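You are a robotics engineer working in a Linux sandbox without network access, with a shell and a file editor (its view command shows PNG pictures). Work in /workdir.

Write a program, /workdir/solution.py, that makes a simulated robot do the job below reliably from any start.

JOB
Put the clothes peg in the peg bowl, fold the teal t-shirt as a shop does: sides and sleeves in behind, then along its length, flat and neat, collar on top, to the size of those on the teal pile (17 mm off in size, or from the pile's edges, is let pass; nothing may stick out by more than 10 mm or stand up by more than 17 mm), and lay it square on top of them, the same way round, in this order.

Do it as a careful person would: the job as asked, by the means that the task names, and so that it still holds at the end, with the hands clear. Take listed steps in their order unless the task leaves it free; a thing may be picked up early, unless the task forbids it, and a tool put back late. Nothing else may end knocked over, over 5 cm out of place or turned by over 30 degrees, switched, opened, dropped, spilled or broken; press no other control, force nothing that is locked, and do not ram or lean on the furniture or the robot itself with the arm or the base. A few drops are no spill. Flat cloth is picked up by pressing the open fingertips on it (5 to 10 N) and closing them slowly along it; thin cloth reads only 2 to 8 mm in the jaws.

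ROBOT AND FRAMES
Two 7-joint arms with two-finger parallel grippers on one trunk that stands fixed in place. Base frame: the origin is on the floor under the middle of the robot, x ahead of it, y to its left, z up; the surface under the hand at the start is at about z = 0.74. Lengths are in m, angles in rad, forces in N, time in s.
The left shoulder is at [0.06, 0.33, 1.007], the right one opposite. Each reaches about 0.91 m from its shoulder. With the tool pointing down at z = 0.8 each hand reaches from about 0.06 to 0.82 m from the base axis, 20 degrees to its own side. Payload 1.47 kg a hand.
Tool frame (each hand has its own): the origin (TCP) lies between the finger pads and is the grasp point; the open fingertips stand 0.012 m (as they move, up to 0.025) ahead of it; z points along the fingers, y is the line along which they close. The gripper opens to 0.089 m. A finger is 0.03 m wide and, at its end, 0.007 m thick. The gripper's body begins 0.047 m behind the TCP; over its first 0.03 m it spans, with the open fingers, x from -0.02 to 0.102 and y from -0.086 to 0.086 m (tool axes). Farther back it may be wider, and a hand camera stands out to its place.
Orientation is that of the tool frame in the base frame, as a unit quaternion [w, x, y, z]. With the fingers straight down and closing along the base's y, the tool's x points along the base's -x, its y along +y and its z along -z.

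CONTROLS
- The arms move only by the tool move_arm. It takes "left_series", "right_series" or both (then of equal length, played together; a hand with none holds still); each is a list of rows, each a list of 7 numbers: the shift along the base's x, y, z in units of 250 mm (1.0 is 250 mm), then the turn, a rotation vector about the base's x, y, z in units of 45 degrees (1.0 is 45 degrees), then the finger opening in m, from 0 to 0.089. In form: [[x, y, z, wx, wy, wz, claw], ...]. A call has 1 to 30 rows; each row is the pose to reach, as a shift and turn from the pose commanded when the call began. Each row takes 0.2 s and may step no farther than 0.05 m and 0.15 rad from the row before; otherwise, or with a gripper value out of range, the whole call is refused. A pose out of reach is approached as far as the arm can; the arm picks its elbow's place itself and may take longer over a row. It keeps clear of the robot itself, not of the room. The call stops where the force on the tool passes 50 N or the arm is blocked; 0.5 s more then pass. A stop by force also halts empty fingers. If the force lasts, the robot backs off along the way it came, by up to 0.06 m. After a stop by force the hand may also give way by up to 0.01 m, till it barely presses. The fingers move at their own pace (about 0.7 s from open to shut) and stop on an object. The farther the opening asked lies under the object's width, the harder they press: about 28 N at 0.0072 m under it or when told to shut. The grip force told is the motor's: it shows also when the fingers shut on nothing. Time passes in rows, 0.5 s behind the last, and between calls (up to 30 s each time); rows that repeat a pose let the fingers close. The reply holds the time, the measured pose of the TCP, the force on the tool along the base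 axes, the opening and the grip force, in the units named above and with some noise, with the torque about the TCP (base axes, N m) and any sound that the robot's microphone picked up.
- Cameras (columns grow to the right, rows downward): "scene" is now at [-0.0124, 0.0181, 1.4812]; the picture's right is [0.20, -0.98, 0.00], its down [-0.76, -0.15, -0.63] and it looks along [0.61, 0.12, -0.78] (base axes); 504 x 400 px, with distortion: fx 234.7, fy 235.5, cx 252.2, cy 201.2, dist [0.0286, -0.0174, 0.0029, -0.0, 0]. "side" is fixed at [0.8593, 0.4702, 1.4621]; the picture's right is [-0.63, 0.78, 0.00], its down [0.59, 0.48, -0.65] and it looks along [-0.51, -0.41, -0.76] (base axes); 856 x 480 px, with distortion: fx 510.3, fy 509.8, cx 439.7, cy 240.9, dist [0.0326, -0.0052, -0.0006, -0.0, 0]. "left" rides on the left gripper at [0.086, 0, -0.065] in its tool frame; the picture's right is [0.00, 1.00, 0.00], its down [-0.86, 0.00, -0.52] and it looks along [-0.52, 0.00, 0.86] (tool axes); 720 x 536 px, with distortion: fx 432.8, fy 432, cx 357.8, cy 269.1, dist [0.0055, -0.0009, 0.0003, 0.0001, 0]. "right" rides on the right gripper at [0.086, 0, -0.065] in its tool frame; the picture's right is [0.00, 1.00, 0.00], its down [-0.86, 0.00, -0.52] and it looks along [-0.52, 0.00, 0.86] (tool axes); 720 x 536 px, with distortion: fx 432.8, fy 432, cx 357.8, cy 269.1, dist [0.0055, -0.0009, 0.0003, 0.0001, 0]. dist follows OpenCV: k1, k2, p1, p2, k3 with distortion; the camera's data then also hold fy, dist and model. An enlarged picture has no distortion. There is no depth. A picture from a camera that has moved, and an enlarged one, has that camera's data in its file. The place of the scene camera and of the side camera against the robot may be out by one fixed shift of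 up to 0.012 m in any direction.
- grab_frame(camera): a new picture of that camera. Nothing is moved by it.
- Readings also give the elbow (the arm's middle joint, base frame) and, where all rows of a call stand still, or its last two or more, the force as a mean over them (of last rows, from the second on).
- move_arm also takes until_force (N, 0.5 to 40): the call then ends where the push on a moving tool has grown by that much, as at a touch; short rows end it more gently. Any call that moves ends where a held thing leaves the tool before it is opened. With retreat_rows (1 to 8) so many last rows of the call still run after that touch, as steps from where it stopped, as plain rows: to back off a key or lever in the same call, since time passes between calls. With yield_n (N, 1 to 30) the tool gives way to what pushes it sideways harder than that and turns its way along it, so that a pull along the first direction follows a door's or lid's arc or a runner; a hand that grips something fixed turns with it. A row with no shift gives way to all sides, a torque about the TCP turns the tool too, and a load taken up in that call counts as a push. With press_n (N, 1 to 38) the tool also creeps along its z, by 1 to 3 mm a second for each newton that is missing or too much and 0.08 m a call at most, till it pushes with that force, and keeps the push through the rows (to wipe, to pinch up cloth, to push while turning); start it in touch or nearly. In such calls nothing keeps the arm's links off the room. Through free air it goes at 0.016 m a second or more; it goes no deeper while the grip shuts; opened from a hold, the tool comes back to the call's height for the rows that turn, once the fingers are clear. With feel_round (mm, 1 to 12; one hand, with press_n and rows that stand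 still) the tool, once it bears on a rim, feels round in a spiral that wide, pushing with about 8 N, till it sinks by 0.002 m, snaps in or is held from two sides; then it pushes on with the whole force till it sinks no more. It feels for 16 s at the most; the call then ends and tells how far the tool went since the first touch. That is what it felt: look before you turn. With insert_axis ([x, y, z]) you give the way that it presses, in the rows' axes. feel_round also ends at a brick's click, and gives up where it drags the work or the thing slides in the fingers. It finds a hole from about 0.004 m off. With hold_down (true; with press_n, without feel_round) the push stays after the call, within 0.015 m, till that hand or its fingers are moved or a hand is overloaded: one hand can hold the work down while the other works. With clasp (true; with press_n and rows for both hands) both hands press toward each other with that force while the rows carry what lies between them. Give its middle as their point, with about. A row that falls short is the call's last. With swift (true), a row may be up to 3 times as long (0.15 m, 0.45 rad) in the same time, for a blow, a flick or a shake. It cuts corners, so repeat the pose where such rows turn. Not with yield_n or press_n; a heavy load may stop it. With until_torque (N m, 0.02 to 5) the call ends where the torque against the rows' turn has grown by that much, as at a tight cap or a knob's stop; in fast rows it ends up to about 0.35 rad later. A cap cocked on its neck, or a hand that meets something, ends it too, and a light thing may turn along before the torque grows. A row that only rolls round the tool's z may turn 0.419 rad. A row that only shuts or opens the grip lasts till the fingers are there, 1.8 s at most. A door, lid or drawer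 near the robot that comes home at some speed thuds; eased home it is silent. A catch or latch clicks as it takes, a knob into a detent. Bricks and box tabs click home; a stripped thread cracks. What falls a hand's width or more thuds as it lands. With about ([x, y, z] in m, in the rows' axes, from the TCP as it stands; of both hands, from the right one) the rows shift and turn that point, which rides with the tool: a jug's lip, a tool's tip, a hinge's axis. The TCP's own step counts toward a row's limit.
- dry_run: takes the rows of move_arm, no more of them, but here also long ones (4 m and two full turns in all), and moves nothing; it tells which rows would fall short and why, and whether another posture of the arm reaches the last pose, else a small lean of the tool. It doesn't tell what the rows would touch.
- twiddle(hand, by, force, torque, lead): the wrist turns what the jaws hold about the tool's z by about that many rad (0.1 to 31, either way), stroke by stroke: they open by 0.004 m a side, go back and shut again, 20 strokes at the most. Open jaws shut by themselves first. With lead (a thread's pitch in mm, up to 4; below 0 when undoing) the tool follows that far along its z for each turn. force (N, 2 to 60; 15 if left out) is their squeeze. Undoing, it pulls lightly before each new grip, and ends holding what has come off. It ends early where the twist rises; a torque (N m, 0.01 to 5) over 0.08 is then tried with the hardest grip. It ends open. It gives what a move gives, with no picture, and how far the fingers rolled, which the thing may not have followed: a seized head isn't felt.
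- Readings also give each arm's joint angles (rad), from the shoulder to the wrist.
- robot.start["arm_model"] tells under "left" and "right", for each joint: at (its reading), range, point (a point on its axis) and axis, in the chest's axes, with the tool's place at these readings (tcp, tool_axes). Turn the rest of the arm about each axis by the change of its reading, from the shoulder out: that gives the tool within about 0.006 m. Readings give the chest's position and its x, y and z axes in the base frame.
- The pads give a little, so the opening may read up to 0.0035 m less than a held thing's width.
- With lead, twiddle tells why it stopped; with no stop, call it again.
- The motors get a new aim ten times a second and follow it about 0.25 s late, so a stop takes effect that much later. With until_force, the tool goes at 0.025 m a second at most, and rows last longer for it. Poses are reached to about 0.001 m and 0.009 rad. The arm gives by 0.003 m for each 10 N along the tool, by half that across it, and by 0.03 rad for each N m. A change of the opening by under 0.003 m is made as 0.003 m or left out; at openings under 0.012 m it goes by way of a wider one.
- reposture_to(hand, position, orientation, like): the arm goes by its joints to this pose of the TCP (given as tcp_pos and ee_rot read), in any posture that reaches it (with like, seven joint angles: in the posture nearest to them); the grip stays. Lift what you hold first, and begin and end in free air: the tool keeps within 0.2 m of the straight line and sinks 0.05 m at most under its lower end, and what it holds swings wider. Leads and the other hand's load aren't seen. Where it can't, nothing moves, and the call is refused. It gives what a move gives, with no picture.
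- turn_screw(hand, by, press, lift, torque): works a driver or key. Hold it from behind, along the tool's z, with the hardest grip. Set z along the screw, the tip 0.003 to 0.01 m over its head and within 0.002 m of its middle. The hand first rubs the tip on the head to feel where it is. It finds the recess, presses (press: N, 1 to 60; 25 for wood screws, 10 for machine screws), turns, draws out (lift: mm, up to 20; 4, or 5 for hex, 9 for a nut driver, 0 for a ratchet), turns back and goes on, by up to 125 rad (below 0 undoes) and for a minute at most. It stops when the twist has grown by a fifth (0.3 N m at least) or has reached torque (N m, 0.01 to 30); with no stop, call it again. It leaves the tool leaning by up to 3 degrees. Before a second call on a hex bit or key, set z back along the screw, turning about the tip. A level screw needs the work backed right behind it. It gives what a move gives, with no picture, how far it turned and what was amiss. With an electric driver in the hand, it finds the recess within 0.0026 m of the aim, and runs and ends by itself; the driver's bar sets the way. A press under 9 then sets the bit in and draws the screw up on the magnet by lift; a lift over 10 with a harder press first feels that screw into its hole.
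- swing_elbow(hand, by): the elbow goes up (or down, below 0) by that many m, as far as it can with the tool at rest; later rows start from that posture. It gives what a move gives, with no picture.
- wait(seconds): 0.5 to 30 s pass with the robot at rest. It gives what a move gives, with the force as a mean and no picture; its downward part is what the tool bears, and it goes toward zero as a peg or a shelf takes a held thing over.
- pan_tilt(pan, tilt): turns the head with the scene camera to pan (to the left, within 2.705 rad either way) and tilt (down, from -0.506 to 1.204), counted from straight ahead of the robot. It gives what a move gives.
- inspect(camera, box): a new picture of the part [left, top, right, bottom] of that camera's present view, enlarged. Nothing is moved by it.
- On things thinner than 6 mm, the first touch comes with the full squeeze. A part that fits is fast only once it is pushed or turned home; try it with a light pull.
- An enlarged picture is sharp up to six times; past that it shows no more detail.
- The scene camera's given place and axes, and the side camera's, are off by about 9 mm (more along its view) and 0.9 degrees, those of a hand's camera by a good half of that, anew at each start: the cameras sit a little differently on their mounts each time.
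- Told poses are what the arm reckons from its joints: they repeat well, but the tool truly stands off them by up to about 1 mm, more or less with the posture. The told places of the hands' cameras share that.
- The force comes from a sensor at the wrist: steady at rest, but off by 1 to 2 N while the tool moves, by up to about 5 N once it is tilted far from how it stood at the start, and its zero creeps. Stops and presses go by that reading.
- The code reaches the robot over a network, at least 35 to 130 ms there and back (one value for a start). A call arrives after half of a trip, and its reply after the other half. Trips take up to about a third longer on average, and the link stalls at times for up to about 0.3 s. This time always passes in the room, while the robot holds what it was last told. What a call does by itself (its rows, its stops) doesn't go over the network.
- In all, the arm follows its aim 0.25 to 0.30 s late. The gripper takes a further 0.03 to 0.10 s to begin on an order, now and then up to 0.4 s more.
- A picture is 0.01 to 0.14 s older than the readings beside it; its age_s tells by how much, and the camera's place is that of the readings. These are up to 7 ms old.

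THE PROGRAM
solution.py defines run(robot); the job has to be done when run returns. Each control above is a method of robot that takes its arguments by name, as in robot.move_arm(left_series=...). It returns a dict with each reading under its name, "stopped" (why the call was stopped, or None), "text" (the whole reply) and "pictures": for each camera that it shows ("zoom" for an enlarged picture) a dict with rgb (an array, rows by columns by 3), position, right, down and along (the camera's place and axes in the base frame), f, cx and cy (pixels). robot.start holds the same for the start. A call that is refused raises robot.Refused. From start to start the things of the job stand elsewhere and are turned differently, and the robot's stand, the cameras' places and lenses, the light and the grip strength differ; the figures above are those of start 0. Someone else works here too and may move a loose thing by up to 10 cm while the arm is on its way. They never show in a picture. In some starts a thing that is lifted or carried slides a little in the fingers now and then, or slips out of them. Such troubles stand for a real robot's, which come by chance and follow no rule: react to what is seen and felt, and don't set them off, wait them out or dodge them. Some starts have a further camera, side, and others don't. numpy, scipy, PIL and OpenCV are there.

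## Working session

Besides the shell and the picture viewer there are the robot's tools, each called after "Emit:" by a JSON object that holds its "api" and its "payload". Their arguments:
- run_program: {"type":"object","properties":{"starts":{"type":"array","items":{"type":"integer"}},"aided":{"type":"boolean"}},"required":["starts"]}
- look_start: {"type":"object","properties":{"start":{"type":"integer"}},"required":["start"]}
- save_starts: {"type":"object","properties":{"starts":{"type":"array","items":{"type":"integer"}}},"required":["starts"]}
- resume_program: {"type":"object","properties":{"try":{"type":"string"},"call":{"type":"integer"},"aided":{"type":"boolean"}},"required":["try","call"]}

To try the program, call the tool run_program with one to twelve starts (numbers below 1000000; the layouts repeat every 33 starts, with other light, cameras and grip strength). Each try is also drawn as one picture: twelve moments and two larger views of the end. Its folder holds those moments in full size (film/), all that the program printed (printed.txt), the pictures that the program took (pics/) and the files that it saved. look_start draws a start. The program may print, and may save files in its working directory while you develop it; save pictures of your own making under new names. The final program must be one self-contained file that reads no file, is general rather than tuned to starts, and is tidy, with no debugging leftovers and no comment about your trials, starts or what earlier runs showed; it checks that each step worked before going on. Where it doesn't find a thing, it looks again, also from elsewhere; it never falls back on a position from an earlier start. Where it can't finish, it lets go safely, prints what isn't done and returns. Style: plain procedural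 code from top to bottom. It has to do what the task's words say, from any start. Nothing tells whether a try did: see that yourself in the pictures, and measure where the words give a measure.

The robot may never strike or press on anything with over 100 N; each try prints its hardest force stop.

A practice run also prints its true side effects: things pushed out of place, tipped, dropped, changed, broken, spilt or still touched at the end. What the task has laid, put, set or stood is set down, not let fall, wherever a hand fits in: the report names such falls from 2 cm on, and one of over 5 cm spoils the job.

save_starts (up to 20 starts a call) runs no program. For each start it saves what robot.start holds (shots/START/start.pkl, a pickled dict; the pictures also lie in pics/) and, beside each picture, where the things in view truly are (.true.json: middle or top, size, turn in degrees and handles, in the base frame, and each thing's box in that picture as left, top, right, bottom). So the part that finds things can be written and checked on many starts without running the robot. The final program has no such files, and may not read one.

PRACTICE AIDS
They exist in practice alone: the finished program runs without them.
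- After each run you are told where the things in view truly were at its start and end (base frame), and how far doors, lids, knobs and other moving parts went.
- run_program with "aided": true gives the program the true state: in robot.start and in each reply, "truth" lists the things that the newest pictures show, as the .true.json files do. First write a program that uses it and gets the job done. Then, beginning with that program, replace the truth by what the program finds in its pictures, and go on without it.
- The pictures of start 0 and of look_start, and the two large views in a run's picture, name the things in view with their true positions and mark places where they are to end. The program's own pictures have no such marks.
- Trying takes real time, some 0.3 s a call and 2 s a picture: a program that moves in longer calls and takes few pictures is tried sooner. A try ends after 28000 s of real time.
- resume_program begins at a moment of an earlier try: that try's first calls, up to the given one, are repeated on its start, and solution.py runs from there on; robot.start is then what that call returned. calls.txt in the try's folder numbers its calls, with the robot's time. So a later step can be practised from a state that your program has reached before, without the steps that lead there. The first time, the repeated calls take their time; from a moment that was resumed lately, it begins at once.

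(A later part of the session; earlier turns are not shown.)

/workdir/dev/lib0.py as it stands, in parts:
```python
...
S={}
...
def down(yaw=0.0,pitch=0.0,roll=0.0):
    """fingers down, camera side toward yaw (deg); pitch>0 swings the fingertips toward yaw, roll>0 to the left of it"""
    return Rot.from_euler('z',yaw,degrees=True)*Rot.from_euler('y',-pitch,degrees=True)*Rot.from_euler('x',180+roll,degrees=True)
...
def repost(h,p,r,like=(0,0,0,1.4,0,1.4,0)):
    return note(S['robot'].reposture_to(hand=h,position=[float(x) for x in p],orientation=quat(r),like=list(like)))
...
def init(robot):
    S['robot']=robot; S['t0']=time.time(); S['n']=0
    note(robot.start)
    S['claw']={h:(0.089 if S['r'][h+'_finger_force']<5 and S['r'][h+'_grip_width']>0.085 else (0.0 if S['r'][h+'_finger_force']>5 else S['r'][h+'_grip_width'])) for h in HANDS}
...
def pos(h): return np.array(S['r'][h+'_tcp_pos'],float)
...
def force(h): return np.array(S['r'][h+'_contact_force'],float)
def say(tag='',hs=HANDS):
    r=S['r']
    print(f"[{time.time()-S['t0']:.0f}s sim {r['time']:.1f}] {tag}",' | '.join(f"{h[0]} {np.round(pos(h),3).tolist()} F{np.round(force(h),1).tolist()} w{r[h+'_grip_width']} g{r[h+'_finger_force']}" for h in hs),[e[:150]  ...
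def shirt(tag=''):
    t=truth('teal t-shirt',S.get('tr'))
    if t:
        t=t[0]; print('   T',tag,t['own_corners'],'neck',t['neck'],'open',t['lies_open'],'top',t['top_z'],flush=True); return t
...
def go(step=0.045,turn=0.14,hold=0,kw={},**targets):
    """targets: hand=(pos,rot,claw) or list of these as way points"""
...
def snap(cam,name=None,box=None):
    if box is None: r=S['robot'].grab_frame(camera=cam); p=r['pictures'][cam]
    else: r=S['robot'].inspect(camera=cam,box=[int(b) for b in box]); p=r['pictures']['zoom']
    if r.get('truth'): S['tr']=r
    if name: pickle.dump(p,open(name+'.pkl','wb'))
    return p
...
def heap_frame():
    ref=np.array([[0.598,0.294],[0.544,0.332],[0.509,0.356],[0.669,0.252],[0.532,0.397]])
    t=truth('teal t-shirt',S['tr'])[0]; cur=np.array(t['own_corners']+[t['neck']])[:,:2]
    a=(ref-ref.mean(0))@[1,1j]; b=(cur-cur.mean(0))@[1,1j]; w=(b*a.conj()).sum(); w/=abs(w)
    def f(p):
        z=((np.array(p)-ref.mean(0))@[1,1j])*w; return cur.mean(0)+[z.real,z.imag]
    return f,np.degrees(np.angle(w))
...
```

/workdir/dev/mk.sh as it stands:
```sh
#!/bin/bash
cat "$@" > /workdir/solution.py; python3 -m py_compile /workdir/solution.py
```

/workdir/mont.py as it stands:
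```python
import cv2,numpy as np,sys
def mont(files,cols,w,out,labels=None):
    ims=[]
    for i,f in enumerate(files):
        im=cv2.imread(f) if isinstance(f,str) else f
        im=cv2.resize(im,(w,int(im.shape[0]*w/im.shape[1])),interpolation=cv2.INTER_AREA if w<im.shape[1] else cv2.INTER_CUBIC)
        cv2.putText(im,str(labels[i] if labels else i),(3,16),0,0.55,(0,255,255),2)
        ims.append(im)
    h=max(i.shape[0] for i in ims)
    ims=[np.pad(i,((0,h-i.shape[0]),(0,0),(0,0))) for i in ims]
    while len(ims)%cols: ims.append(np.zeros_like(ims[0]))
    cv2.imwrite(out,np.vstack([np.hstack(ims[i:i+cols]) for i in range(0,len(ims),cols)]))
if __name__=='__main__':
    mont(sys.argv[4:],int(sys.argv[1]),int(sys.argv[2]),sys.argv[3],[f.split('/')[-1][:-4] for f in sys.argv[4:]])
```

Emit:
{"api": "run_program", "payload": {"starts": [4,11,13,26], "aided": true}}

```text
start 4: the program ran to its end; ended at 27 s after 15 calls; force stops 0; side effects: smock is still touched; picture: runs/010_start4/film.png
truly, at the start (base frame, m): clothes peg middle [0.471, 0.173, 0.746], turned -159.0 degrees; peg bowl middle [0.399, -0.182, 0.763], turned -86.0 degrees; teal t-shirt middle [0.593, 0.288, 0.766], its own corners (two of the hem, then the upper outer ends) [[0.611, 0.282, 0.741], [0.574, 0.338, 0.741], [0.551, 0.373, 0.745], [0.662, 0.217, 0.741]], the middle of its top edge [0.587, 0.402, 0.741], 24% lying open; folded teal t-shirt middle [0.628, -0.036, 0.771], turned -83.0 degrees; folded teal t-shirt middle [0.64, -0.027, 0.75], turned -86.0 degrees
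truly, at the end (base frame, m): clothes peg middle [0.471, 0.173, 0.746], turned -159.0 degrees; peg bowl middle [0.399, -0.182, 0.763], turned -86.0 degrees; teal t-shirt middle [0.453, 0.256, 1.058], its own corners (two of the hem, then the upper outer ends) [[0.412, 0.182, 1.013], [0.431, 0.298, 0.853], [0.476, 0.304, 0.845], [0.451, 0.24, 1.269]], the middle of its top edge [0.487, 0.219, 1.058], 12% lying open; folded teal t-shirt middle [0.628, -0.036, 0.771], turned -83.0 degrees; folded teal t-shirt middle [0.64, -0.027, 0.75], turned -86.0 degrees
   T  [[0.611, 0.282, 0.741], [0.574, 0.338, 0.741], [0.551, 0.373, 0.745], [0.662, 0.217, 0.741]] neck [0.587, 0.402, 0.741] open 0.24 top 0.813
0 [0.66970756 0.20228668] -48.17363212372775
[9s sim 13.6] near l [0.671, 0.201, 0.79] F[0.6, -0.2, 0.1] w0.0403 g0.1 
[17s sim 15.5] touch l [0.67, 0.202, 0.768] F[0.3, 0.0, 1.0] w0.0403 g0.5 ["stopped in row 2 (left hand): the force on the tool changed by as much as was asked; the commanded pose now lies on the row's line, as far along as th"]
[26s sim 17.4] pinch l [0.671, 0.203, 0.768] F[-0.3, 0.5, 5.8] w0.0067 g16.6 
[47s sim 21.3] lift l [0.448, 0.22, 1.297] F[0.7, -0.3, -0.5] w0.0064 g15.3 | r [0.42, -0.22, 1.08] F[-0.3, 0.4, 1.4] w0.0887 g0.0 
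   T  [[0.501, 0.216, 1.014], [0.379, 0.19, 0.851], [0.374, 0.244, 0.842], [0.444, 0.22, 1.268]] neck [0.455, 0.248, 1.048] open 0.11 top 1.294
   T  [[0.526, 0.16, 1.024], [0.413, 0.149, 0.857], [0.405, 0.19, 0.842], [0.452, 0.204, 1.272]] neck [0.463, 0.225, 1.051] open 0.12 top 1.293
   T  [[0.525, 0.253, 1.038], [0.491, 0.142, 0.869], [0.45, 0.161, 0.854], [0.469, 0.203, 1.281]] neck [0.461, 0.224, 1.064] open 0.11 top 1.295
   T  [[0.414, 0.183, 1.012], [0.433, 0.3, 0.854], [0.479, 0.305, 0.845], [0.451, 0.24, 1.269]] neck [0.487, 0.219, 1.058] open 0.12 top 1.291

start 11: the program ran to its end; ended at 27 s after 15 calls; force stops 0; side effects: smock is still touched; picture: runs/010_start11/film.png
truly, at the start (base frame, m): clothes peg middle [0.269, 0.038, 0.746], turned 121.0 degrees; peg bowl middle [0.28, -0.187, 0.763], turned 32.0 degrees; teal t-shirt middle [0.513, 0.265, 0.766], its own corners (two of the hem, then the upper outer ends) [[0.53, 0.256, 0.741], [0.504, 0.318, 0.741], [0.487, 0.356, 0.745], [0.569, 0.183, 0.741]], the middle of its top edge [0.528, 0.379, 0.741], 24% lying open; folded teal t-shirt middle [0.626, -0.078, 0.771], turned -108.0 degrees; folded teal t-shirt middle [0.635, -0.076, 0.75], turned -111.0 degrees
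truly, at the end (base frame, m): clothes peg middle [0.269, 0.038, 0.746], turned 121.0 degrees; peg bowl middle [0.28, -0.187, 0.763], turned 32.0 degrees; teal t-shirt middle [0.469, 0.179, 1.104], its own corners (two of the hem, then the upper outer ends) [[0.488, 0.139, 0.886], [0.48, 0.204, 0.924], [0.425, 0.2, 1.117], [0.49, 0.238, 1.025]], the middle of its top edge [0.458, 0.211, 1.266], 10% lying open; folded teal t-shirt middle [0.626, -0.078, 0.771], turned -108.0 degrees; folded teal t-shirt middle [0.635, -0.076, 0.75], turned -111.0 degrees
   T  [[0.53, 0.256, 0.741], [0.504, 0.318, 0.741], [0.487, 0.356, 0.745], [0.569, 0.183, 0.741]] neck [0.528, 0.379, 0.741] open 0.24 top 0.813
1 [0.49098222 0.39109455] -80.09525704842002
[8s sim 14.1] near l [0.491, 0.391, 0.791] F[-0.2, -0.2, -0.7] w0.0397 g0.2 
[15s sim 16.1] touch l [0.492, 0.391, 0.767] F[-0.3, 0.0, 1.2] w0.0397 g0.1 ["stopped in row 2 (left hand): the force on the tool changed by as much as was asked; the commanded pose now lies on the row's line, as far along as th"]
[22s sim 17.7] pinch l [0.492, 0.391, 0.767] F[-0.8, -0.1, 4.2] w0.004 g20.4 
[40s sim 21.6] lift l [0.45, 0.221, 1.297] F[0.5, 0.4, -0.7] w0.004 g19.9 | r [0.42, -0.22, 1.08] F[-0.4, 0.4, 0.7] w0.0888 g0.1 
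   T  [[0.537, 0.244, 0.907], [0.484, 0.232, 0.945], [0.459, 0.19, 1.131], [0.449, 0.255, 1.041]] neck [0.469, 0.209, 1.274] open 0.11 top 1.314
   T  [[0.41, 0.32, 0.896], [0.439, 0.26, 0.931], [0.5, 0.219, 1.127], [0.436, 0.213, 1.028]] neck [0.478, 0.219, 1.264] open 0.12 top 1.306
   T  [[0.379, 0.211, 0.873], [0.433, 0.222, 0.909], [0.499, 0.25, 1.113], [0.463, 0.194, 1.013]] neck [0.475, 0.224, 1.256] open 0.11 top 1.295
   T  [[0.486, 0.13, 0.886], [0.475, 0.197, 0.924], [0.426, 0.2, 1.117], [0.489, 0.234, 1.024]] neck [0.458, 0.211, 1.266] open 0.11 top 1.303

start 13: the program ran to its end; ended at 25 s after 15 calls; force stops 0; side effects: smock is still touched; picture: runs/010_start13/film.png
truly, at the start (base frame, m): clothes peg middle [0.406, 0.039, 0.746], turned -83.0 degrees; peg bowl middle [0.34, -0.184, 0.763], turned 71.0 degrees; teal t-shirt middle [0.569, 0.187, 0.766], its own corners (two of the hem, then the upper outer ends) [[0.584, 0.176, 0.741], [0.566, 0.24, 0.741], [0.554, 0.281, 0.745], [0.614, 0.099, 0.741]], the middle of its top edge [0.598, 0.298, 0.741], 23% lying open; folded teal t-shirt middle [0.595, -0.239, 0.771], turned -79.0 degrees; folded teal t-shirt middle [0.606, -0.226, 0.75], turned -82.0 degrees
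truly, at the end (base frame, m): clothes peg middle [0.406, 0.039, 0.746], turned -83.0 degrees; peg bowl middle [0.34, -0.184, 0.763], turned 71.0 degrees; teal t-shirt middle [0.439, 0.208, 1.049], its own corners (two of the hem, then the upper outer ends) [[0.528, 0.176, 1.13], [0.476, 0.171, 1.202], [0.347, 0.191, 0.927], [0.494, 0.194, 0.869]], the middle of its top edge [0.407, 0.199, 0.885], 12% lying open; folded teal t-shirt middle [0.595, -0.239, 0.771], turned -79.0 degrees; folded teal t-shirt middle [0.606, -0.226, 0.75], turned -82.0 degrees
   T  [[0.584, 0.176, 0.741], [0.566, 0.24, 0.741], [0.554, 0.281, 0.745], [0.614, 0.099, 0.741]] neck [0.598, 0.298, 0.741] open 0.23 top 0.813
2 [0.47725392 0.24091397] -30.440339594644968
[8s sim 13.2] near l [0.477, 0.24, 0.79] F[-0.1, 0.4, -0.3] w0.0399 g0.0 
[15s sim 15.1] touch l [0.478, 0.241, 0.768] F[0.1, 0.5, 1.6] w0.0399 g0.3 ["stopped in row 2 (left hand): the force on the tool changed by as much as was asked; the commanded pose now lies on the row's line, as far along as th"]
[20s sim 16.3] pinch l [0.478, 0.24, 0.768] F[0.1, -0.5, 5.2] w0.0046 g27.8 
[36s sim 19.8] lift l [0.45, 0.221, 1.297] F[0.7, -0.9, -1.7] w0.0046 g27.9 | r [0.42, -0.221, 1.079] F[-1.9, 0.6, -2.7] w0.0889 g0.1 
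   T  [[0.541, 0.282, 1.151], [0.498, 0.277, 1.23], [0.579, 0.242, 0.96], [0.43, 0.223, 0.89]] neck [0.522, 0.217, 0.913] open 0.12 top 1.303
   T  [[0.43, 0.287, 1.134], [0.425, 0.26, 1.22], [0.444, 0.324, 0.948], [0.477, 0.167, 0.888]] neck [0.47, 0.275, 0.907] open 0.12 top 1.298
   T  [[0.41, 0.209, 1.12], [0.416, 0.208, 1.205], [0.382, 0.287, 0.932], [0.503, 0.207, 0.875]] neck [0.432, 0.256, 0.893] open 0.12 top 1.291
   T  [[0.527, 0.174, 1.13], [0.476, 0.171, 1.202], [0.347, 0.191, 0.927], [0.493, 0.194, 0.869]] neck [0.407, 0.198, 0.885] open 0.11 top 1.29

start 26: the program ran to its end; ended at 26 s after 15 calls; force stops 0; side effects: smock is still touched; picture: runs/010_start26/film.png
truly, at the start (base frame, m): clothes peg middle [0.348, 0.078, 0.746], turned 95.0 degrees; peg bowl middle [0.351, -0.08, 0.763], turned 98.0 degrees; teal t-shirt middle [0.588, 0.238, 0.766], its own corners (two of the hem, then the upper outer ends) [[0.603, 0.226, 0.741], [0.588, 0.291, 0.741], [0.578, 0.332, 0.745], [0.628, 0.147, 0.741]], the middle of its top edge [0.623, 0.347, 0.741], 24% lying open; folded teal t-shirt middle [0.622, -0.114, 0.771], turned -114.0 degrees; folded teal t-shirt middle [0.631, -0.109, 0.75], turned -117.0 degrees
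truly, at the end (base frame, m): clothes peg middle [0.348, 0.078, 0.746], turned 95.0 degrees; peg bowl middle [0.351, -0.08, 0.763], turned 98.0 degrees; teal t-shirt middle [0.481, 0.199, 1.119], its own corners (two of the hem, then the upper outer ends) [[0.437, 0.203, 1.158], [0.501, 0.288, 0.991], [0.55, 0.221, 0.907], [0.425, 0.231, 1.135]], the middle of its top edge [0.44, 0.143, 1.041], 13% lying open; folded teal t-shirt middle [0.622, -0.114, 0.771], turned -114.0 degrees; folded teal t-shirt middle [0.631, -0.109, 0.75], turned -117.0 degrees
   T  [[0.603, 0.226, 0.741], [0.588, 0.291, 0.741], [0.578, 0.332, 0.745], [0.628, 0.147, 0.741]] neck [0.623, 0.347, 0.741] open 0.24 top 0.813
3 [0.57108839 0.13526049] 80.65255399268864
[8s sim 14.2] near l [0.572, 0.136, 0.79] F[0.1, 0.1, 0.8] w0.04 g0.0 
[16s sim 16.1] touch l [0.571, 0.135, 0.766] F[0.2, -0.1, 1.4] w0.04 g0.1 ["stopped in row 3 (left hand): the force on the tool changed by as much as was asked; the commanded pose now lies on the row's line, as far along as th"]
[20s sim 17.3] pinch l [0.572, 0.135, 0.766] F[0.1, 0.6, 5.4] w0.0044 g28.0 
[39s sim 21.2] lift l [0.449, 0.22, 1.297] F[-0.1, 0.0, -0.7] w0.0041 g27.8 | r [0.42, -0.221, 1.08] F[0.6, 1.9, 2.3] w0.0888 g0.1 
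   T  [[0.468, 0.2, 1.164], [0.412, 0.292, 1.004], [0.486, 0.291, 0.92], [0.432, 0.201, 1.147]] neck [0.525, 0.167, 1.055] open 0.13 top 1.305
   T  [[0.48, 0.216, 1.154], [0.385, 0.203, 0.991], [0.406, 0.299, 0.911], [0.459, 0.188, 1.137]] neck [0.535, 0.257, 1.045] open 0.14 top 1.3
   T  [[0.472, 0.235, 1.138], [0.455, 0.149, 0.976], [0.348, 0.205, 0.896], [0.496, 0.213, 1.121]] neck [0.455, 0.296, 1.025] open 0.15 top 1.294
   T  [[0.437, 0.204, 1.158], [0.501, 0.289, 0.991], [0.548, 0.222, 0.907], [0.425, 0.232, 1.136]] neck [0.439, 0.143, 1.042] open 0.13 top 1.3
```

```bash
cd /workdir; for d in $(ls -d runs/* | tail -4); do echo $d; ls -l --time-style=full-iso $d/pics/000_left.png $d/calls.txt | cut -c30-75; cut -c1-170 $d/printed.txt | tail -9; done; python3 - <<'E'
import glob,cv2
from mont import mont
ims=[]
for d in sorted(glob.glob('runs/*'))[-4:]:
    ims+=[cv2.imread(sorted(glob.glob(d+'/pics/*left.png'))[-1])[100:500,200:520]]
    ims+=[cv2.imread(f)[30:430,220:540] for f in sorted(glob.glob(d+'/pics/*right.png'))[-4:]]
mont(ims,10,200,'v/a.png')
E
```

```text
runs/010_start11
92 1970-01-01 00:00:00.000000000 +0000 runs/01
06 1970-01-01 00:00:00.000000000 +0000 runs/01
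1 [0.49098222 0.39109455] -80.09525704842002
[8s sim 14.1] near l [0.491, 0.391, 0.791] F[-0.2, -0.2, -0.7] w0.0397 g0.2 
[15s sim 16.1] touch l [0.492, 0.391, 0.767] F[-0.3, 0.0, 1.2] w0.0397 g0.1 ["stopped in row 2 (left hand): the force on the tool changed by as much as was asked; the com
[22s sim 17.7] pinch l [0.492, 0.391, 0.767] F[-0.8, -0.1, 4.2] w0.004 g20.4 
[40s sim 21.6] lift l [0.45, 0.221, 1.297] F[0.5, 0.4, -0.7] w0.004 g19.9 | r [0.42, -0.22, 1.08] F[-0.4, 0.4, 0.7] w0.0888 g0.1 
   T  [[0.537, 0.244, 0.907], [0.484, 0.232, 0.945], [0.459, 0.19, 1.131], [0.449, 0.255, 1.041]] neck [0.469, 0.209, 1.274] open 0.11 top 1.314
   T  [[0.41, 0.32, 0.896], [0.439, 0.26, 0.931], [0.5, 0.219, 1.127], [0.436, 0.213, 1.028]] neck [0.478, 0.219, 1.264] open 0.12 top 1.306
   T  [[0.379, 0.211, 0.873], [0.433, 0.222, 0.909], [0.499, 0.25, 1.113], [0.463, 0.194, 1.013]] neck [0.475, 0.224, 1.256] open 0.11 top 1.295
   T  [[0.486, 0.13, 0.886], [0.475, 0.197, 0.924], [0.426, 0.2, 1.117], [0.489, 0.234, 1.024]] neck [0.458, 0.211, 1.266] open 0.11 top 1.303
runs/010_start13
92 1970-01-01 00:00:00.000000000 +0000 runs/01
69 1970-01-01 00:00:00.000000000 +0000 runs/01
2 [0.47725392 0.24091397] -30.440339594644968
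[8s sim 13.2] near l [0.477, 0.24, 0.79] F[-0.1, 0.4, -0.3] w0.0399 g0.0 
[15s sim 15.1] touch l [0.478, 0.241, 0.768] F[0.1, 0.5, 1.6] w0.0399 g0.3 ["stopped in row 2 (left hand): the force on the tool changed by as much as was asked; the comm
[20s sim 16.3] pinch l [0.478, 0.24, 0.768] F[0.1, -0.5, 5.2] w0.0046 g27.8 
[36s sim 19.8] lift l [0.45, 0.221, 1.297] F[0.7, -0.9, -1.7] w0.0046 g27.9 | r [0.42, -0.221, 1.079] F[-1.9, 0.6, -2.7] w0.0889 g0.1 
   T  [[0.541, 0.282, 1.151], [0.498, 0.277, 1.23], [0.579, 0.242, 0.96], [0.43, 0.223, 0.89]] neck [0.522, 0.217, 0.913] open 0.12 top 1.303
   T  [[0.43, 0.287, 1.134], [0.425, 0.26, 1.22], [0.444, 0.324, 0.948], [0.477, 0.167, 0.888]] neck [0.47, 0.275, 0.907] open 0.12 top 1.298
   T  [[0.41, 0.209, 1.12], [0.416, 0.208, 1.205], [0.382, 0.287, 0.932], [0.503, 0.207, 0.875]] neck [0.432, 0.256, 0.893] open 0.12 top 1.291
   T  [[0.527, 0.174, 1.13], [0.476, 0.171, 1.202], [0.347, 0.191, 0.927], [0.493, 0.194, 0.869]] neck [0.407, 0.198, 0.885] open 0.11 top 1.29
runs/010_start26
92 1970-01-01 00:00:00.000000000 +0000 runs/01
67 1970-01-01 00:00:00.000000000 +0000 runs/01
3 [0.57108839 0.13526049] 80.65255399268864
[8s sim 14.2] near l [0.572, 0.136, 0.79] F[0.1, 0.1, 0.8] w0.04 g0.0 
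[16s sim 16.1] touch l [0.571, 0.135, 0.766] F[0.2, -0.1, 1.4] w0.04 g0.1 ["stopped in row 3 (left hand): the force on the tool changed by as much as was asked; the comma
[20s sim 17.3] pinch l [0.572, 0.135, 0.766] F[0.1, 0.6, 5.4] w0.0044 g28.0 
[39s sim 21.2] lift l [0.449, 0.22, 1.297] F[-0.1, 0.0, -0.7] w0.0041 g27.8 | r [0.42, -0.221, 1.08] F[0.6, 1.9, 2.3] w0.0888 g0.1 
   T  [[0.468, 0.2, 1.164], [0.412, 0.292, 1.004], [0.486, 0.291, 0.92], [0.432, 0.201, 1.147]] neck [0.525, 0.167, 1.055] open 0.13 top 1.305
   T  [[0.48, 0.216, 1.154], [0.385, 0.203, 0.991], [0.406, 0.299, 0.911], [0.459, 0.188, 1.137]] neck [0.535, 0.257, 1.045] open 0.14 top 1.3
   T  [[0.472, 0.235, 1.138], [0.455, 0.149, 0.976], [0.348, 0.205, 0.896], [0.496, 0.213, 1.121]] neck [0.455, 0.296, 1.025] open 0.15 top 1.294
   T  [[0.437, 0.204, 1.158], [0.501, 0.289, 0.991], [0.548, 0.222, 0.907], [0.425, 0.232, 1.136]] neck [0.439, 0.143, 1.042] open 0.13 top 1.3
runs/010_start4
92 1970-01-01 00:00:00.000000000 +0000 runs/01
55 1970-01-01 00:00:00.000000000 +0000 runs/01
0 [0.66970756 0.20228668] -48.17363212372775
[9s sim 13.6] near l [0.671, 0.201, 0.79] F[0.6, -0.2, 0.1] w0.0403 g0.1 
[17s sim 15.5] touch l [0.67, 0.202, 0.768] F[0.3, 0.0, 1.0] w0.0403 g0.5 ["stopped in row 2 (left hand): the force on the tool changed by as much as was asked; the comma
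[26s sim 17.4] pinch l [0.671, 0.203, 0.768] F[-0.3, 0.5, 5.8] w0.0067 g16.6 
[47s sim 21.3] lift l [0.448, 0.22, 1.297] F[0.7, -0.3, -0.5] w0.0064 g15.3 | r [0.42, -0.22, 1.08] F[-0.3, 0.4, 1.4] w0.0887 g0.0 
   T  [[0.501, 0.216, 1.014], [0.379, 0.19, 0.851], [0.374, 0.244, 0.842], [0.444, 0.22, 1.268]] neck [0.455, 0.248, 1.048] open 0.11 top 1.294
   T  [[0.526, 0.16, 1.024], [0.413, 0.149, 0.857], [0.405, 0.19, 0.842], [0.452, 0.204, 1.272]] neck [0.463, 0.225, 1.051] open 0.12 top 1.293
   T  [[0.525, 0.253, 1.038], [0.491, 0.142, 0.869], [0.45, 0.161, 0.854], [0.469, 0.203, 1.281]] neck [0.461, 0.224, 1.064] open 0.11 top 1.295
   T  [[0.414, 0.183, 1.012], [0.433, 0.3, 0.854], [0.479, 0.305, 0.845], [0.451, 0.24, 1.269]] neck [0.487, 0.219, 1.058] open 0.12 top 1.291
```

View /workdir/v/a.png

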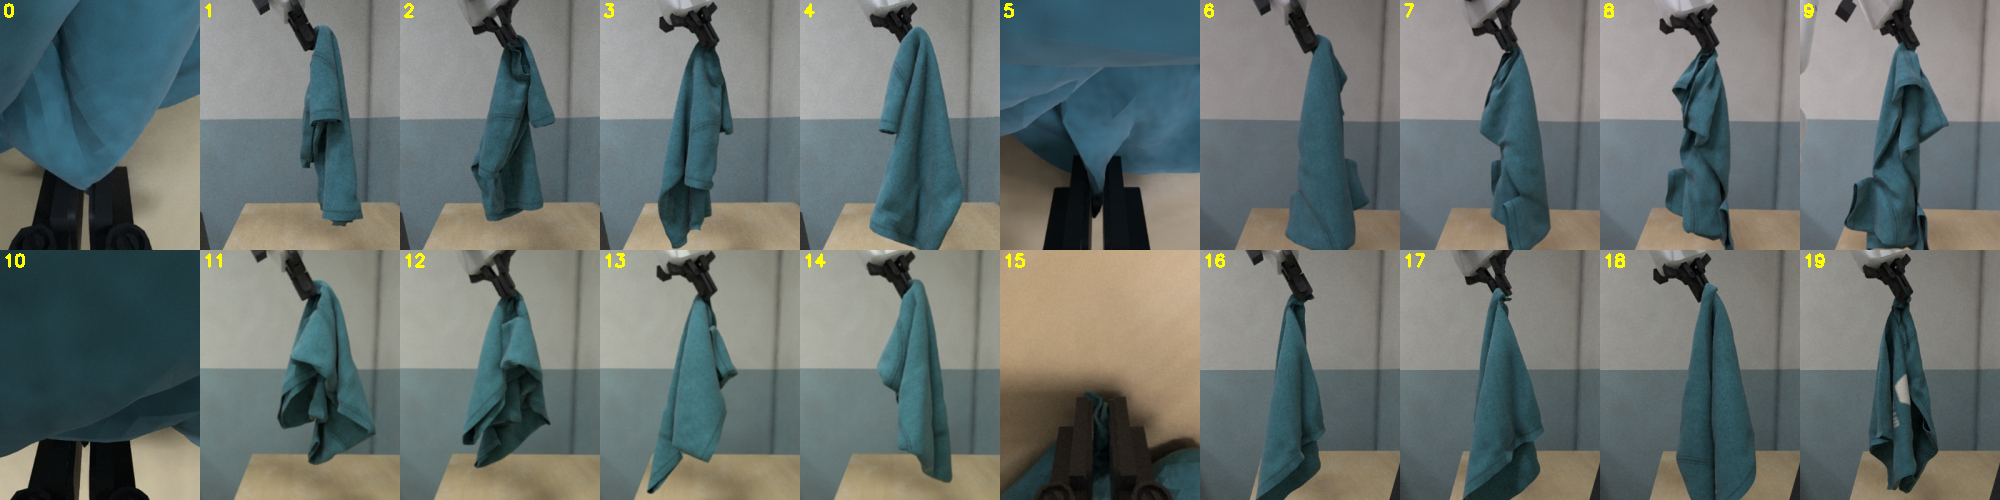

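```bash
cd /workdir
cat >> dev/lib0.py <<'E'
import os,re,builtins
START=int(re.findall(r'start(\d+)',os.getcwd())[0]) if 'start' in os.getcwd() else 0
def print(*a,**k):
    if 'runs' not in os.getcwd(): return builtins.print(*a,**k)
    with open('log.txt','a') as f: builtins.print(*a,file=f)
def pinch2(pts,n=5,z=0.785):
    """pts: hand -> (xy,yaw,pitch,width)"""
    T={h:(np.array([*v[0][:2],0.742]),down(v[1],v[2]),v[3]) for h,v in pts.items()}
    ax={h:T[h][1].apply([0,0,1]) for h in T}
    go(**{h:[(T[h][0]-ax[h]*0.03+[0,0,0.08],T[h][1],T[h][2]),(T[h][0]-ax[h]*0.024+[0,0,0.012],)] for h in T}); say('near')
    for h in T:
        go(**{h:(pos(h)-[0,0,0.03],)},step=0.015,kw=dict(until_force=2.5)); say('touch',[h])
    go(**{h:(None,None,0) for h in T},kw=dict(press_n=n)); say('pinch')
E
cat > dev/e5.py <<'E'
def run(robot):
    init(robot); t=shirt(); V=START//33
    f,ang=heap_frame()
    g=f((0.494,0.388)); c=np.array(t['centre'][:2])
    yaw=np.degrees(np.arctan2(*(g-c)[::-1])); yaw=(yaw+90)%180-90
    if V%2: yaw=yaw+90 if yaw<0 else yaw-90
    repost('left',[0.45,0.35,1.05],down(0)); repost('right',[0.35,-0.3,1.05],down(0))
    go(right=([0.45,-0.25,1.0],down(90,115),0.06))
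    pinch2({'left':(g,yaw,0,0.04)})
    go(left=[([g[0],g[1],0.95],),([0.45,0.15,1.33],down(-30,40))]); say('lift'); snap('right'); t=shirt()
    hem=np.array(t['own_corners'][:2]); k=int(np.argmin(hem[:,2])); c=hem[k]
    go(right=(c+[0,-0.09,0.0],down(90,90),0.06)); snap('right'); t=shirt(); c=np.array(t['own_corners'][k])
    go(right=(c+[0,-0.005,0.008],None),step=0.03); snap('right')
    go(right=(None,None,0)); say('shut'); snap('right'); t=shirt()
    go(left=([0.6,0.28,1.12],down(-40,45)),right=([0.6,-0.10,1.12],down(40,45))); say('up'); snap('scene'); t=shirt()
    f0=force('left')[1]-force('right')[1]
    for i in range(6):
        go(left=(pos('left')+[0,0.015,0],)); say('str')
        if force('left')[1]-force('right')[1]<f0-2.5: break
    snap('scene'); t=shirt()
    yl=pos('left')[1]-0.01; yr=-0.10
    go(left=[([x,yl,z],) for x,z in ((0.6,1.04),(0.5,0.88),(0.40,0.79),(0.34,0.775))],right=[([x,yr,z],) for x,z in ((0.6,1.04),(0.5,0.88),(0.40,0.79),(0.34,0.775))],step=0.04); say('laid')
    go(left=(None,None,0.04),right=(None,None,0.04))
    go(left=[(pos('left')+[-0.02,0.03,0.1],),([0.55,0.1,1.2],down(0,31),0.089)],right=[(pos('right')+[-0.02,-0.03,0.1],),([0.4,-0.3,1.0],down(0,0))]); snap('left'); shirt()
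E
dev/mk.sh dev/lib0.py dev/e5.py
```

```text
(no output)
```

Emit:
{"api": "run_program", "payload": {"starts": [25,58], "aided": true}}

```text
start 25: the program ran to its end; ended at 40 s after 26 calls; force stops 0; side effects: smock is still touched; picture: runs/011_start25/film.png
truly, at the start (base frame, m): clothes peg middle [0.476, -0.195, 0.746], turned -96.0 degrees; peg bowl middle [0.387, -0.428, 0.763], turned 103.0 degrees; teal t-shirt middle [0.549, 0.022, 0.766], its own corners (two of the hem, then the upper outer ends) [[0.564, 0.011, 0.741], [0.546, 0.075, 0.741], [0.534, 0.116, 0.745], [0.594, -0.066, 0.741]], the middle of its top edge [0.577, 0.133, 0.741], 24% lying open
truly, at the end (base frame, m): clothes peg middle [0.476, -0.195, 0.746], turned -96.0 degrees; peg bowl middle [0.387, -0.428, 0.763], turned 103.0 degrees; teal t-shirt middle [0.42, 0.167, 0.749], its own corners (two of the hem, then the upper outer ends) [[0.358, -0.101, 0.757], [0.566, 0.049, 0.742], [0.478, 0.359, 0.755], [0.554, 0.153, 0.75]], the middle of its top edge [0.386, 0.339, 0.769], 54% lying open; folded teal t-shirt middle [0.695, -0.362, 0.771], turned -117.0 degrees; folded teal t-shirt middle [0.703, -0.358, 0.75], turned -119.0 degrees

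start 58: the program ran to its end; ended at 40 s after 27 calls; force stops 0; side effects: smock is still touched; picture: runs/011_start58/film.png
truly, at the start (base frame, m): clothes peg middle [0.476, -0.195, 0.746], turned -96.0 degrees; peg bowl middle [0.387, -0.428, 0.763], turned 103.0 degrees; teal t-shirt middle [0.549, 0.022, 0.766], its own corners (two of the hem, then the upper outer ends) [[0.564, 0.011, 0.741], [0.546, 0.075, 0.741], [0.534, 0.116, 0.745], [0.594, -0.066, 0.741]], the middle of its top edge [0.577, 0.133, 0.741], 24% lying open
truly, at the end (base frame, m): clothes peg middle [0.476, -0.195, 0.746], turned -96.0 degrees; peg bowl middle [0.387, -0.428, 0.763], turned 103.0 degrees; teal t-shirt middle [0.432, 0.156, 0.748], its own corners (two of the hem, then the upper outer ends) [[0.332, -0.088, 0.771], [0.569, 0.014, 0.742], [0.543, 0.353, 0.752], [0.53, 0.15, 0.755]], the middle of its top edge [0.367, 0.34, 0.773], 61% lying open; folded teal t-shirt middle [0.695, -0.362, 0.771], turned -117.0 degrees; folded teal t-shirt middle [0.703, -0.358, 0.75], turned -119.0 degrees
```

```bash
cd /workdir; for d in $(ls -d runs/* | tail -2); do echo $d; cut -c1-140 $d/log.txt | tail -13; tail -1 $d/calls.txt; done; python3 mont.py 6 330 v/a.png $(for d in $(ls -d runs/* | tail -2); do ls $d/pics/*.png | tail -7 | sed 5d; done)
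```

```text
runs/011_start25
   T  [[0.537, 0.139, 0.94], [0.495, 0.145, 0.98], [0.438, 0.109, 1.167], [0.459, 0.175, 1.074]] neck [0.454, 0.137, 1.3] open 0.11 top 1.34
[56s sim 25.6] shut l [0.449, 0.15, 1.327] F[0.0, 0.1, -0.6] w0.0037 g28.1 | r [0.536, 0.134, 0.948] F[2.4, -1.0, 3.4] w0.0027 g28.1 
   T  [[0.537, 0.151, 0.942], [0.495, 0.159, 0.981], [0.44, 0.11, 1.167], [0.46, 0.176, 1.075]] neck [0.454, 0.137, 1.3] open 0.11 top 1.347
[67s sim 28.2] up l [0.6, 0.28, 1.12] F[-0.2, 0.0, -0.2] w0.0037 g28.6 | r [0.6, -0.1, 1.12] F[0.6, -0.7, 1.3] w0.0027 g28.0 
   T  [[0.607, -0.095, 1.103], [0.627, 0.015, 0.876], [0.591, 0.267, 0.961], [0.641, 0.139, 0.898]] neck [0.606, 0.265, 1.095] open 0.2 top 
[71s sim 29.0] str l [0.6, 0.295, 1.121] F[0.2, -0.2, -0.5] w0.0037 g28.1 | r [0.6, -0.099, 1.119] F[0.5, -0.4, 1.4] w0.0027 g27.3 
[74s sim 29.8] str l [0.6, 0.309, 1.12] F[0.0, 0.0, -0.7] w0.0037 g27.8 | r [0.6, -0.099, 1.12] F[0.7, -0.4, 1.4] w0.0027 g28.2 
[77s sim 30.6] str l [0.6, 0.325, 1.121] F[0.1, -0.2, -0.2] w0.0037 g27.9 | r [0.6, -0.099, 1.12] F[0.5, -0.3, 1.3] w0.0027 g27.9 
[79s sim 31.4] str l [0.6, 0.34, 1.121] F[0.1, -0.8, -0.5] w0.0037 g27.6 | r [0.6, -0.099, 1.12] F[0.6, 0.0, 1.4] w0.0027 g27.9 
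[83s sim 32.4] str l [0.601, 0.355, 1.12] F[0.1, -1.5, -0.3] w0.0041 g28.2 | r [0.6, -0.099, 1.12] F[0.6, 0.6, 1.4] w0.0027 g27.6 
   T  [[0.607, -0.094, 1.103], [0.616, 0.058, 0.893], [0.606, 0.344, 0.958], [0.649, 0.156, 0.931]] neck [0.611, 0.337, 1.087] open 0.16 top
[98s sim 36.7] laid l [0.34, 0.345, 0.775] F[0.3, -0.7, -0.3] w0.0037 g27.9 | r [0.341, -0.101, 0.774] F[0.7, -0.4, 1.4] w0.0027 g28.1 
   T  [[0.358, -0.101, 0.757], [0.566, 0.049, 0.742], [0.478, 0.359, 0.755], [0.554, 0.153, 0.75]] neck [0.386, 0.339, 0.769] open 0.54 top 
26 40.2 s grab_frame
runs/011_start58
[53s sim 24.5] shut l [0.45, 0.15, 1.327] F[-1.0, -1.5, -0.4] w0.0036 g27.7 | r [0.507, 0.08, 0.908] F[0.2, 0.1, 0.2] w0.0023 g28.2 
   T  [[0.507, 0.084, 0.901], [0.491, 0.149, 0.905], [0.443, 0.175, 1.103], [0.549, 0.154, 1.082]] neck [0.475, 0.147, 1.326] open 0.1 top 1
[63s sim 27.0] up l [0.6, 0.28, 1.121] F[0.0, -1.7, 0.4] w0.0036 g27.4 | r [0.601, -0.099, 1.121] F[-0.3, -0.1, -0.4] w0.0023 g27.5 
   T  [[0.599, -0.1, 1.112], [0.629, -0.038, 0.836], [0.631, 0.298, 0.894], [0.675, 0.13, 0.907]] neck [0.626, 0.272, 1.119] open 0.22 top 1
[67s sim 28.0] str l [0.6, 0.296, 1.12] F[-0.9, -1.5, -0.3] w0.0036 g28.3 | r [0.601, -0.1, 1.12] F[-0.4, 0.0, -0.8] w0.0023 g28.3 
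[70s sim 28.8] str l [0.6, 0.31, 1.12] F[-0.5, -2.1, 0.0] w0.0036 g27.9 | r [0.601, -0.1, 1.12] F[-0.5, -0.3, -0.7] w0.0023 g27.7 
[73s sim 29.6] str l [0.6, 0.325, 1.12] F[-0.6, -2.6, 0.2] w0.0036 g27.8 | r [0.6, -0.101, 1.12] F[-0.4, 0.0, -0.7] w0.0023 g28.2 
[75s sim 30.4] str l [0.6, 0.34, 1.12] F[-0.4, -3.1, -0.1] w0.0036 g27.9 | r [0.6, -0.1, 1.12] F[-0.7, -0.1, -0.7] w0.0023 g27.7 
[78s sim 31.2] str l [0.599, 0.355, 1.12] F[-0.8, -2.8, -0.1] w0.0036 g28.0 | r [0.6, -0.1, 1.12] F[-0.5, 0.3, -0.9] w0.0023 g27.3 
[81s sim 32.2] str l [0.6, 0.37, 1.12] F[-0.7, -3.3, 0.0] w0.0036 g27.5 | r [0.6, -0.1, 1.12] F[-0.7, 1.0, -0.8] w0.0023 g27.9 
   T  [[0.599, -0.1, 1.111], [0.585, 0.027, 0.866], [0.617, 0.341, 0.893], [0.66, 0.149, 0.961]] neck [0.627, 0.356, 1.115] open 0.18 top 1.
[98s sim 36.5] laid l [0.34, 0.36, 0.776] F[-0.5, -2.2, 0.4] w0.0036 g27.5 | r [0.342, -0.102, 0.775] F[-0.5, 0.3, -0.4] w0.0023 g28.1 
   T  [[0.332, -0.088, 0.771], [0.569, 0.014, 0.742], [0.543, 0.353, 0.752], [0.53, 0.15, 0.755]] neck [0.367, 0.34, 0.773] open 0.61 top 0.
27 39.5 s grab_frame
```

View /workdir/v/a.png

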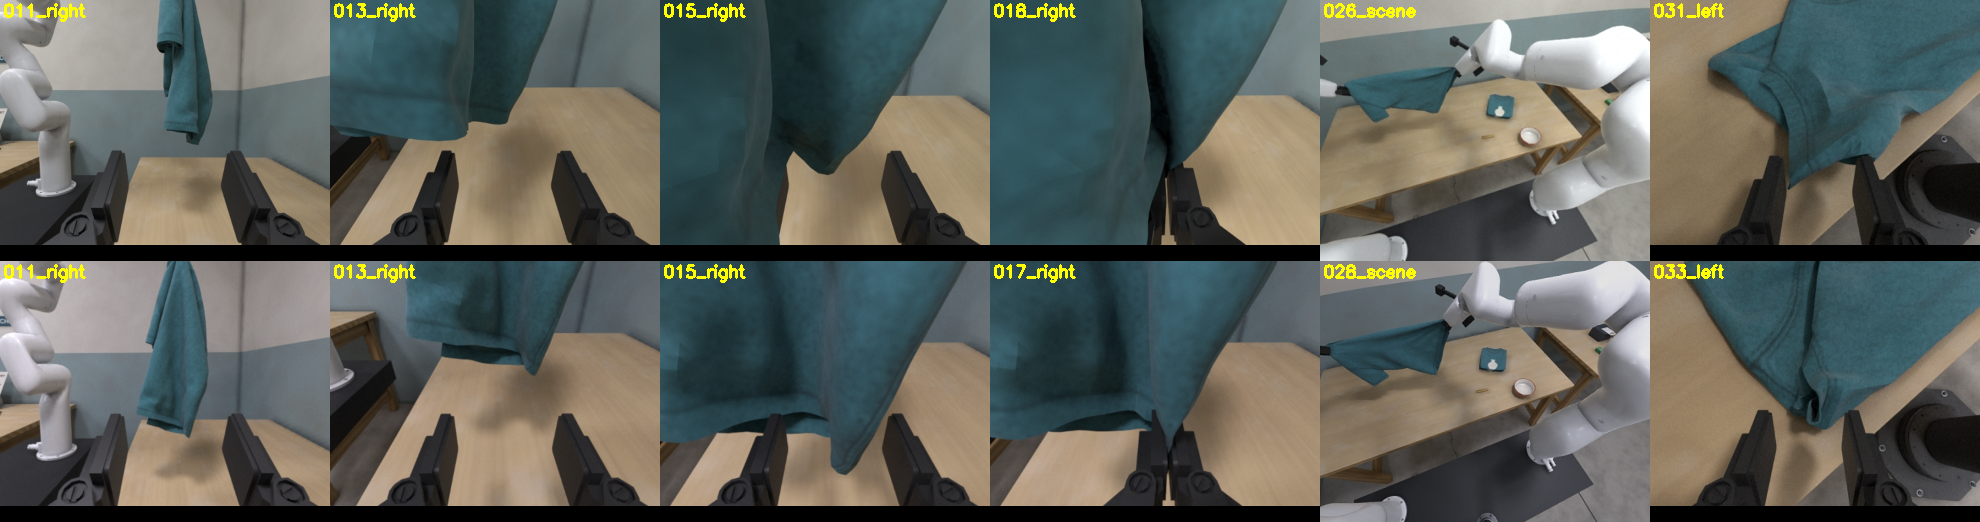

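```bash
cd /workdir; cat > dev/e3.py <<'E'
def run(robot):
    init(robot); say('start'); print(S['r']['left_joint angles'],S['r']['right_joint angles'])
    go(left=([0.55,0.1,1.2],down(0,31),0.089),right=([0.4,-0.3,1.0],down(0,0))); print(S['r']['text'])
    repost('left',[0.55,0.1,1.2],down(0,31)); repost('right',[0.4,-0.3,1.0],down(0)); say()
    snap('left'); t=shirt()
E
dev/mk.sh dev/lib0.py dev/e3.py
```

```text
(no output)
```

Emit:
{"api": "resume_program", "payload": {"try": "runs/011_start58", "call": 27, "aided": true}}

```text
start 58: the program ran to its end; ended at 49 s after 4 calls; force stops 0; side effects: none; picture: runs/012_start58/film.png
truly, at the start (base frame, m): clothes peg middle [0.476, -0.195, 0.746], turned -96.0 degrees; peg bowl middle [0.387, -0.428, 0.763], turned 103.0 degrees; teal t-shirt middle [0.549, 0.022, 0.766], its own corners (two of the hem, then the upper outer ends) [[0.564, 0.011, 0.741], [0.546, 0.075, 0.741], [0.534, 0.116, 0.745], [0.594, -0.066, 0.741]], the middle of its top edge [0.577, 0.133, 0.741], 24% lying open
truly, at the end (base frame, m): clothes peg middle [0.476, -0.195, 0.746], turned -96.0 degrees; peg bowl middle [0.387, -0.428, 0.763], turned 103.0 degrees; teal t-shirt middle [0.432, 0.156, 0.747], its own corners (two of the hem, then the upper outer ends) [[0.338, -0.111, 0.75], [0.569, 0.014, 0.742], [0.543, 0.353, 0.752], [0.53, 0.15, 0.755]], the middle of its top edge [0.367, 0.34, 0.773], 62% lying open; folded teal t-shirt middle [0.695, -0.362, 0.771], turned -117.0 degrees; folded teal t-shirt middle [0.703, -0.358, 0.75], turned -119.0 degrees
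```

```bash
cd /workdir; d=$(ls -d runs/* | tail -1); cut -c1-400 $d/log.txt | grep -v "torque\|force:\|chest\|grip_w"; tail -1 $d/calls.txt; python3 top.py v/a.png 0.25 0.7 -0.2 0.45 0.75 800 1 $(ls $d/pics/*left.png | tail -1)
```

```text
[0s sim 39.5] start l [0.333, 0.369, 0.809] F[-0.6, -1.7, 0.2] w0.0396 g0.0 | r [0.342, -0.102, 0.775] F[-0.6, -0.4, -0.3] w0.0392 g0.1 ['taken']
[-0.607, -0.351, 0.052, 3.039, 1.414, 0.764, -2.487] [0.862, 0.003, -0.19, 2.798, 3.054, 0.447, -3.079]
time: 40.9
left_tcp_pos: [0.3493, 0.3497, 0.8369]
left_ee_rot: [0.121, 0.88, -0.29, 0.357]
left_joint angles: [-0.555, -0.541, 0.182, 3.075, 1.449, 0.738, -2.232]
left_elbow: [-0.0262, 0.2661, 1.2848]
left hand out of reach, approached as far as the arm can: row 1 (row 1: the arm would meet the robot's body; short by 0.005 m and 0.0 rad)
right_tcp_pos: [0.3462, -0.1186, 0.7941]
right_ee_rot: [-0.13, 0.888, 0.293, 0.33]
right_joint angles: [0.838, -0.08, -0.209, 2.768, 3.032, 0.274, -3.04]
right_elbow: [0.0869, -0.317, 1.3031]
left joints allow a turn about the tool's z of: [0.0, -0.698]
right joints allow a turn about the tool's z of: [6.109, 0.0]
head pan, tilt: [-0.361, 0.963]
[22s sim 48.6]  l [0.55, 0.1, 1.2] F[-1.1, -1.1, 0.0] w0.0884 g0.1 | r [0.4, -0.3, 1.0] F[-0.3, 0.1, -0.3] w0.0396 g0.0 
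   T  [[0.338, -0.111, 0.75], [0.569, 0.014, 0.742], [0.543, 0.353, 0.752], [0.53, 0.15, 0.755]] neck [0.367, 0.34, 0.773] open 0.62 top 0.779
31 48.7 s grab_frame
```

View /workdir/v/a.png

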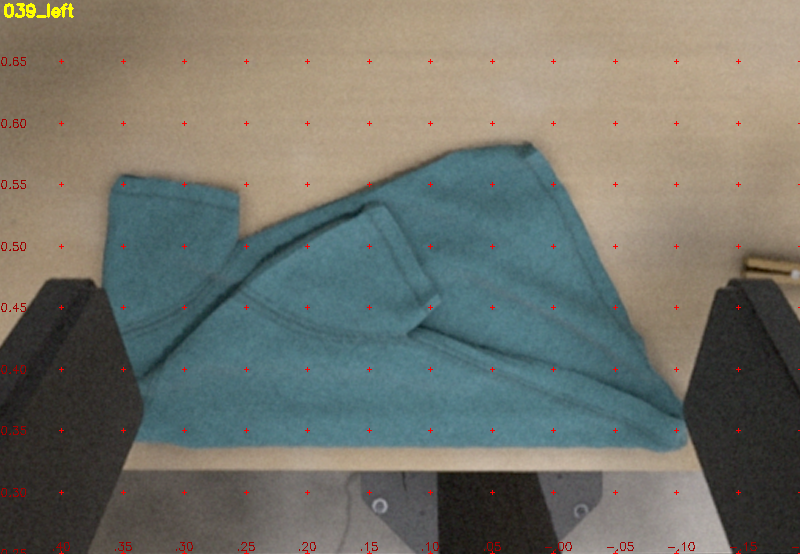

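```bash
cd /workdir
cat >> dev/lib0.py <<'E'
SH={'left':np.array([0.06,0.33,1.007]),'right':np.array([0.06,-0.33,1.007])}
def wrist_dist(h,p,r):
    z=r.apply([0,0,1]); v=np.asarray(p)-0.247*z-SH[h]; a=v@z; b=np.linalg.norm(v-a*z)
    return np.hypot(a,b-0.076)
def lean(h,p,yaw,lim=0.62,mx=80):
    d=np.asarray(p)[:2]-SH[h][:2]; d/=np.linalg.norm(d)
    for t in range(0,mx+1,2):
        r=Rot.from_rotvec(np.radians(t)*np.array([d[1],-d[0],0]))*down(yaw)
        if wrist_dist(h,p,r)<lim: break
    return r
def P(h,p,yaw,claw=None): return (np.array(p,float),lean(h,p,yaw),claw)
def stretch(h='left',n=8,d=0.01,df=2.0):
    o='right' if h=='left' else 'left'
    u=pos(h)-pos(o); u/=np.linalg.norm(u); f0=(force(h)-force(o))@u
    for i in range(n):
        go(**{h:(pos(h)+d*u,)}); say('str')
        if (force(h)-force(o))@u<f0-df: break
    return np.linalg.norm(pos(h)-pos(o))
E
cat > dev/e3.py <<'E'
def run(robot):
    init(robot); say('start')
    pinch2({'left':((0.563,0.022),-153,0,0.04),'right':((0.358,-0.097),27,0,0.04)}); snap('left'); snap('right')
    go(left=[P('left',[0.55,0.08,0.9],-130),P('left',[0.6,0.2,1.22],-90)],right=[P('right',[0.42,-0.1,0.9],50),P('right',[0.6,-0.06,1.22],90)]); say('up'); snap('scene'); shirt()
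    w=stretch()-0.005; snap('scene'); shirt()
    path=((0.8,1.22),(0.8,1.16),(0.68,0.98),(0.55,0.86),(0.44,0.80),(0.36,0.775))
    go(left=[P('left',[x,-0.06+w,z],-90) for x,z in path],right=[P('right',[x,-0.06,z],90) for x,z in path],step=0.04); say('laid'); snap('scene')
    go(left=(None,None,0.04),right=(None,None,0.04))
    go(left=(pos('left')+[-0.01,0.01,0.08],),right=(pos('right')+[-0.01,-0.01,0.08],)); say('off')
    repost('right',[0.4,-0.3,1.0],down(0)); repost('left',[0.6,0.09,1.25],down(0,31)); snap('left'); shirt()
E
dev/mk.sh dev/lib0.py dev/e3.py
```

```text
(no output)
```

Emit:
{"api": "resume_program", "payload": {"try": "runs/012_start58", "call": 31, "aided": true}}

```text
start 58: the program ran to its end; ended at 80 s after 18 calls; force stops 0; side effects: none; picture: runs/013_start58/film.png
truly, at the start (base frame, m): clothes peg middle [0.476, -0.195, 0.746], turned -96.0 degrees; peg bowl middle [0.387, -0.428, 0.763], turned 103.0 degrees; teal t-shirt middle [0.549, 0.022, 0.766], its own corners (two of the hem, then the upper outer ends) [[0.564, 0.011, 0.741], [0.546, 0.075, 0.741], [0.534, 0.116, 0.745], [0.594, -0.066, 0.741]], the middle of its top edge [0.577, 0.133, 0.741], 24% lying open
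truly, at the end (base frame, m): clothes peg middle [0.476, -0.195, 0.746], turned -96.0 degrees; peg bowl middle [0.387, -0.428, 0.763], turned 103.0 degrees; teal t-shirt middle [0.539, 0.08, 0.746], its own corners (two of the hem, then the upper outer ends) [[0.373, -0.085, 0.758], [0.367, 0.205, 0.751], [0.671, 0.302, 0.747], [0.64, -0.06, 0.754]], the middle of its top edge [0.735, 0.061, 0.747], 79% lying open; folded teal t-shirt middle [0.695, -0.362, 0.771], turned -117.0 degrees; folded teal t-shirt middle [0.703, -0.358, 0.75], turned -119.0 degrees
```

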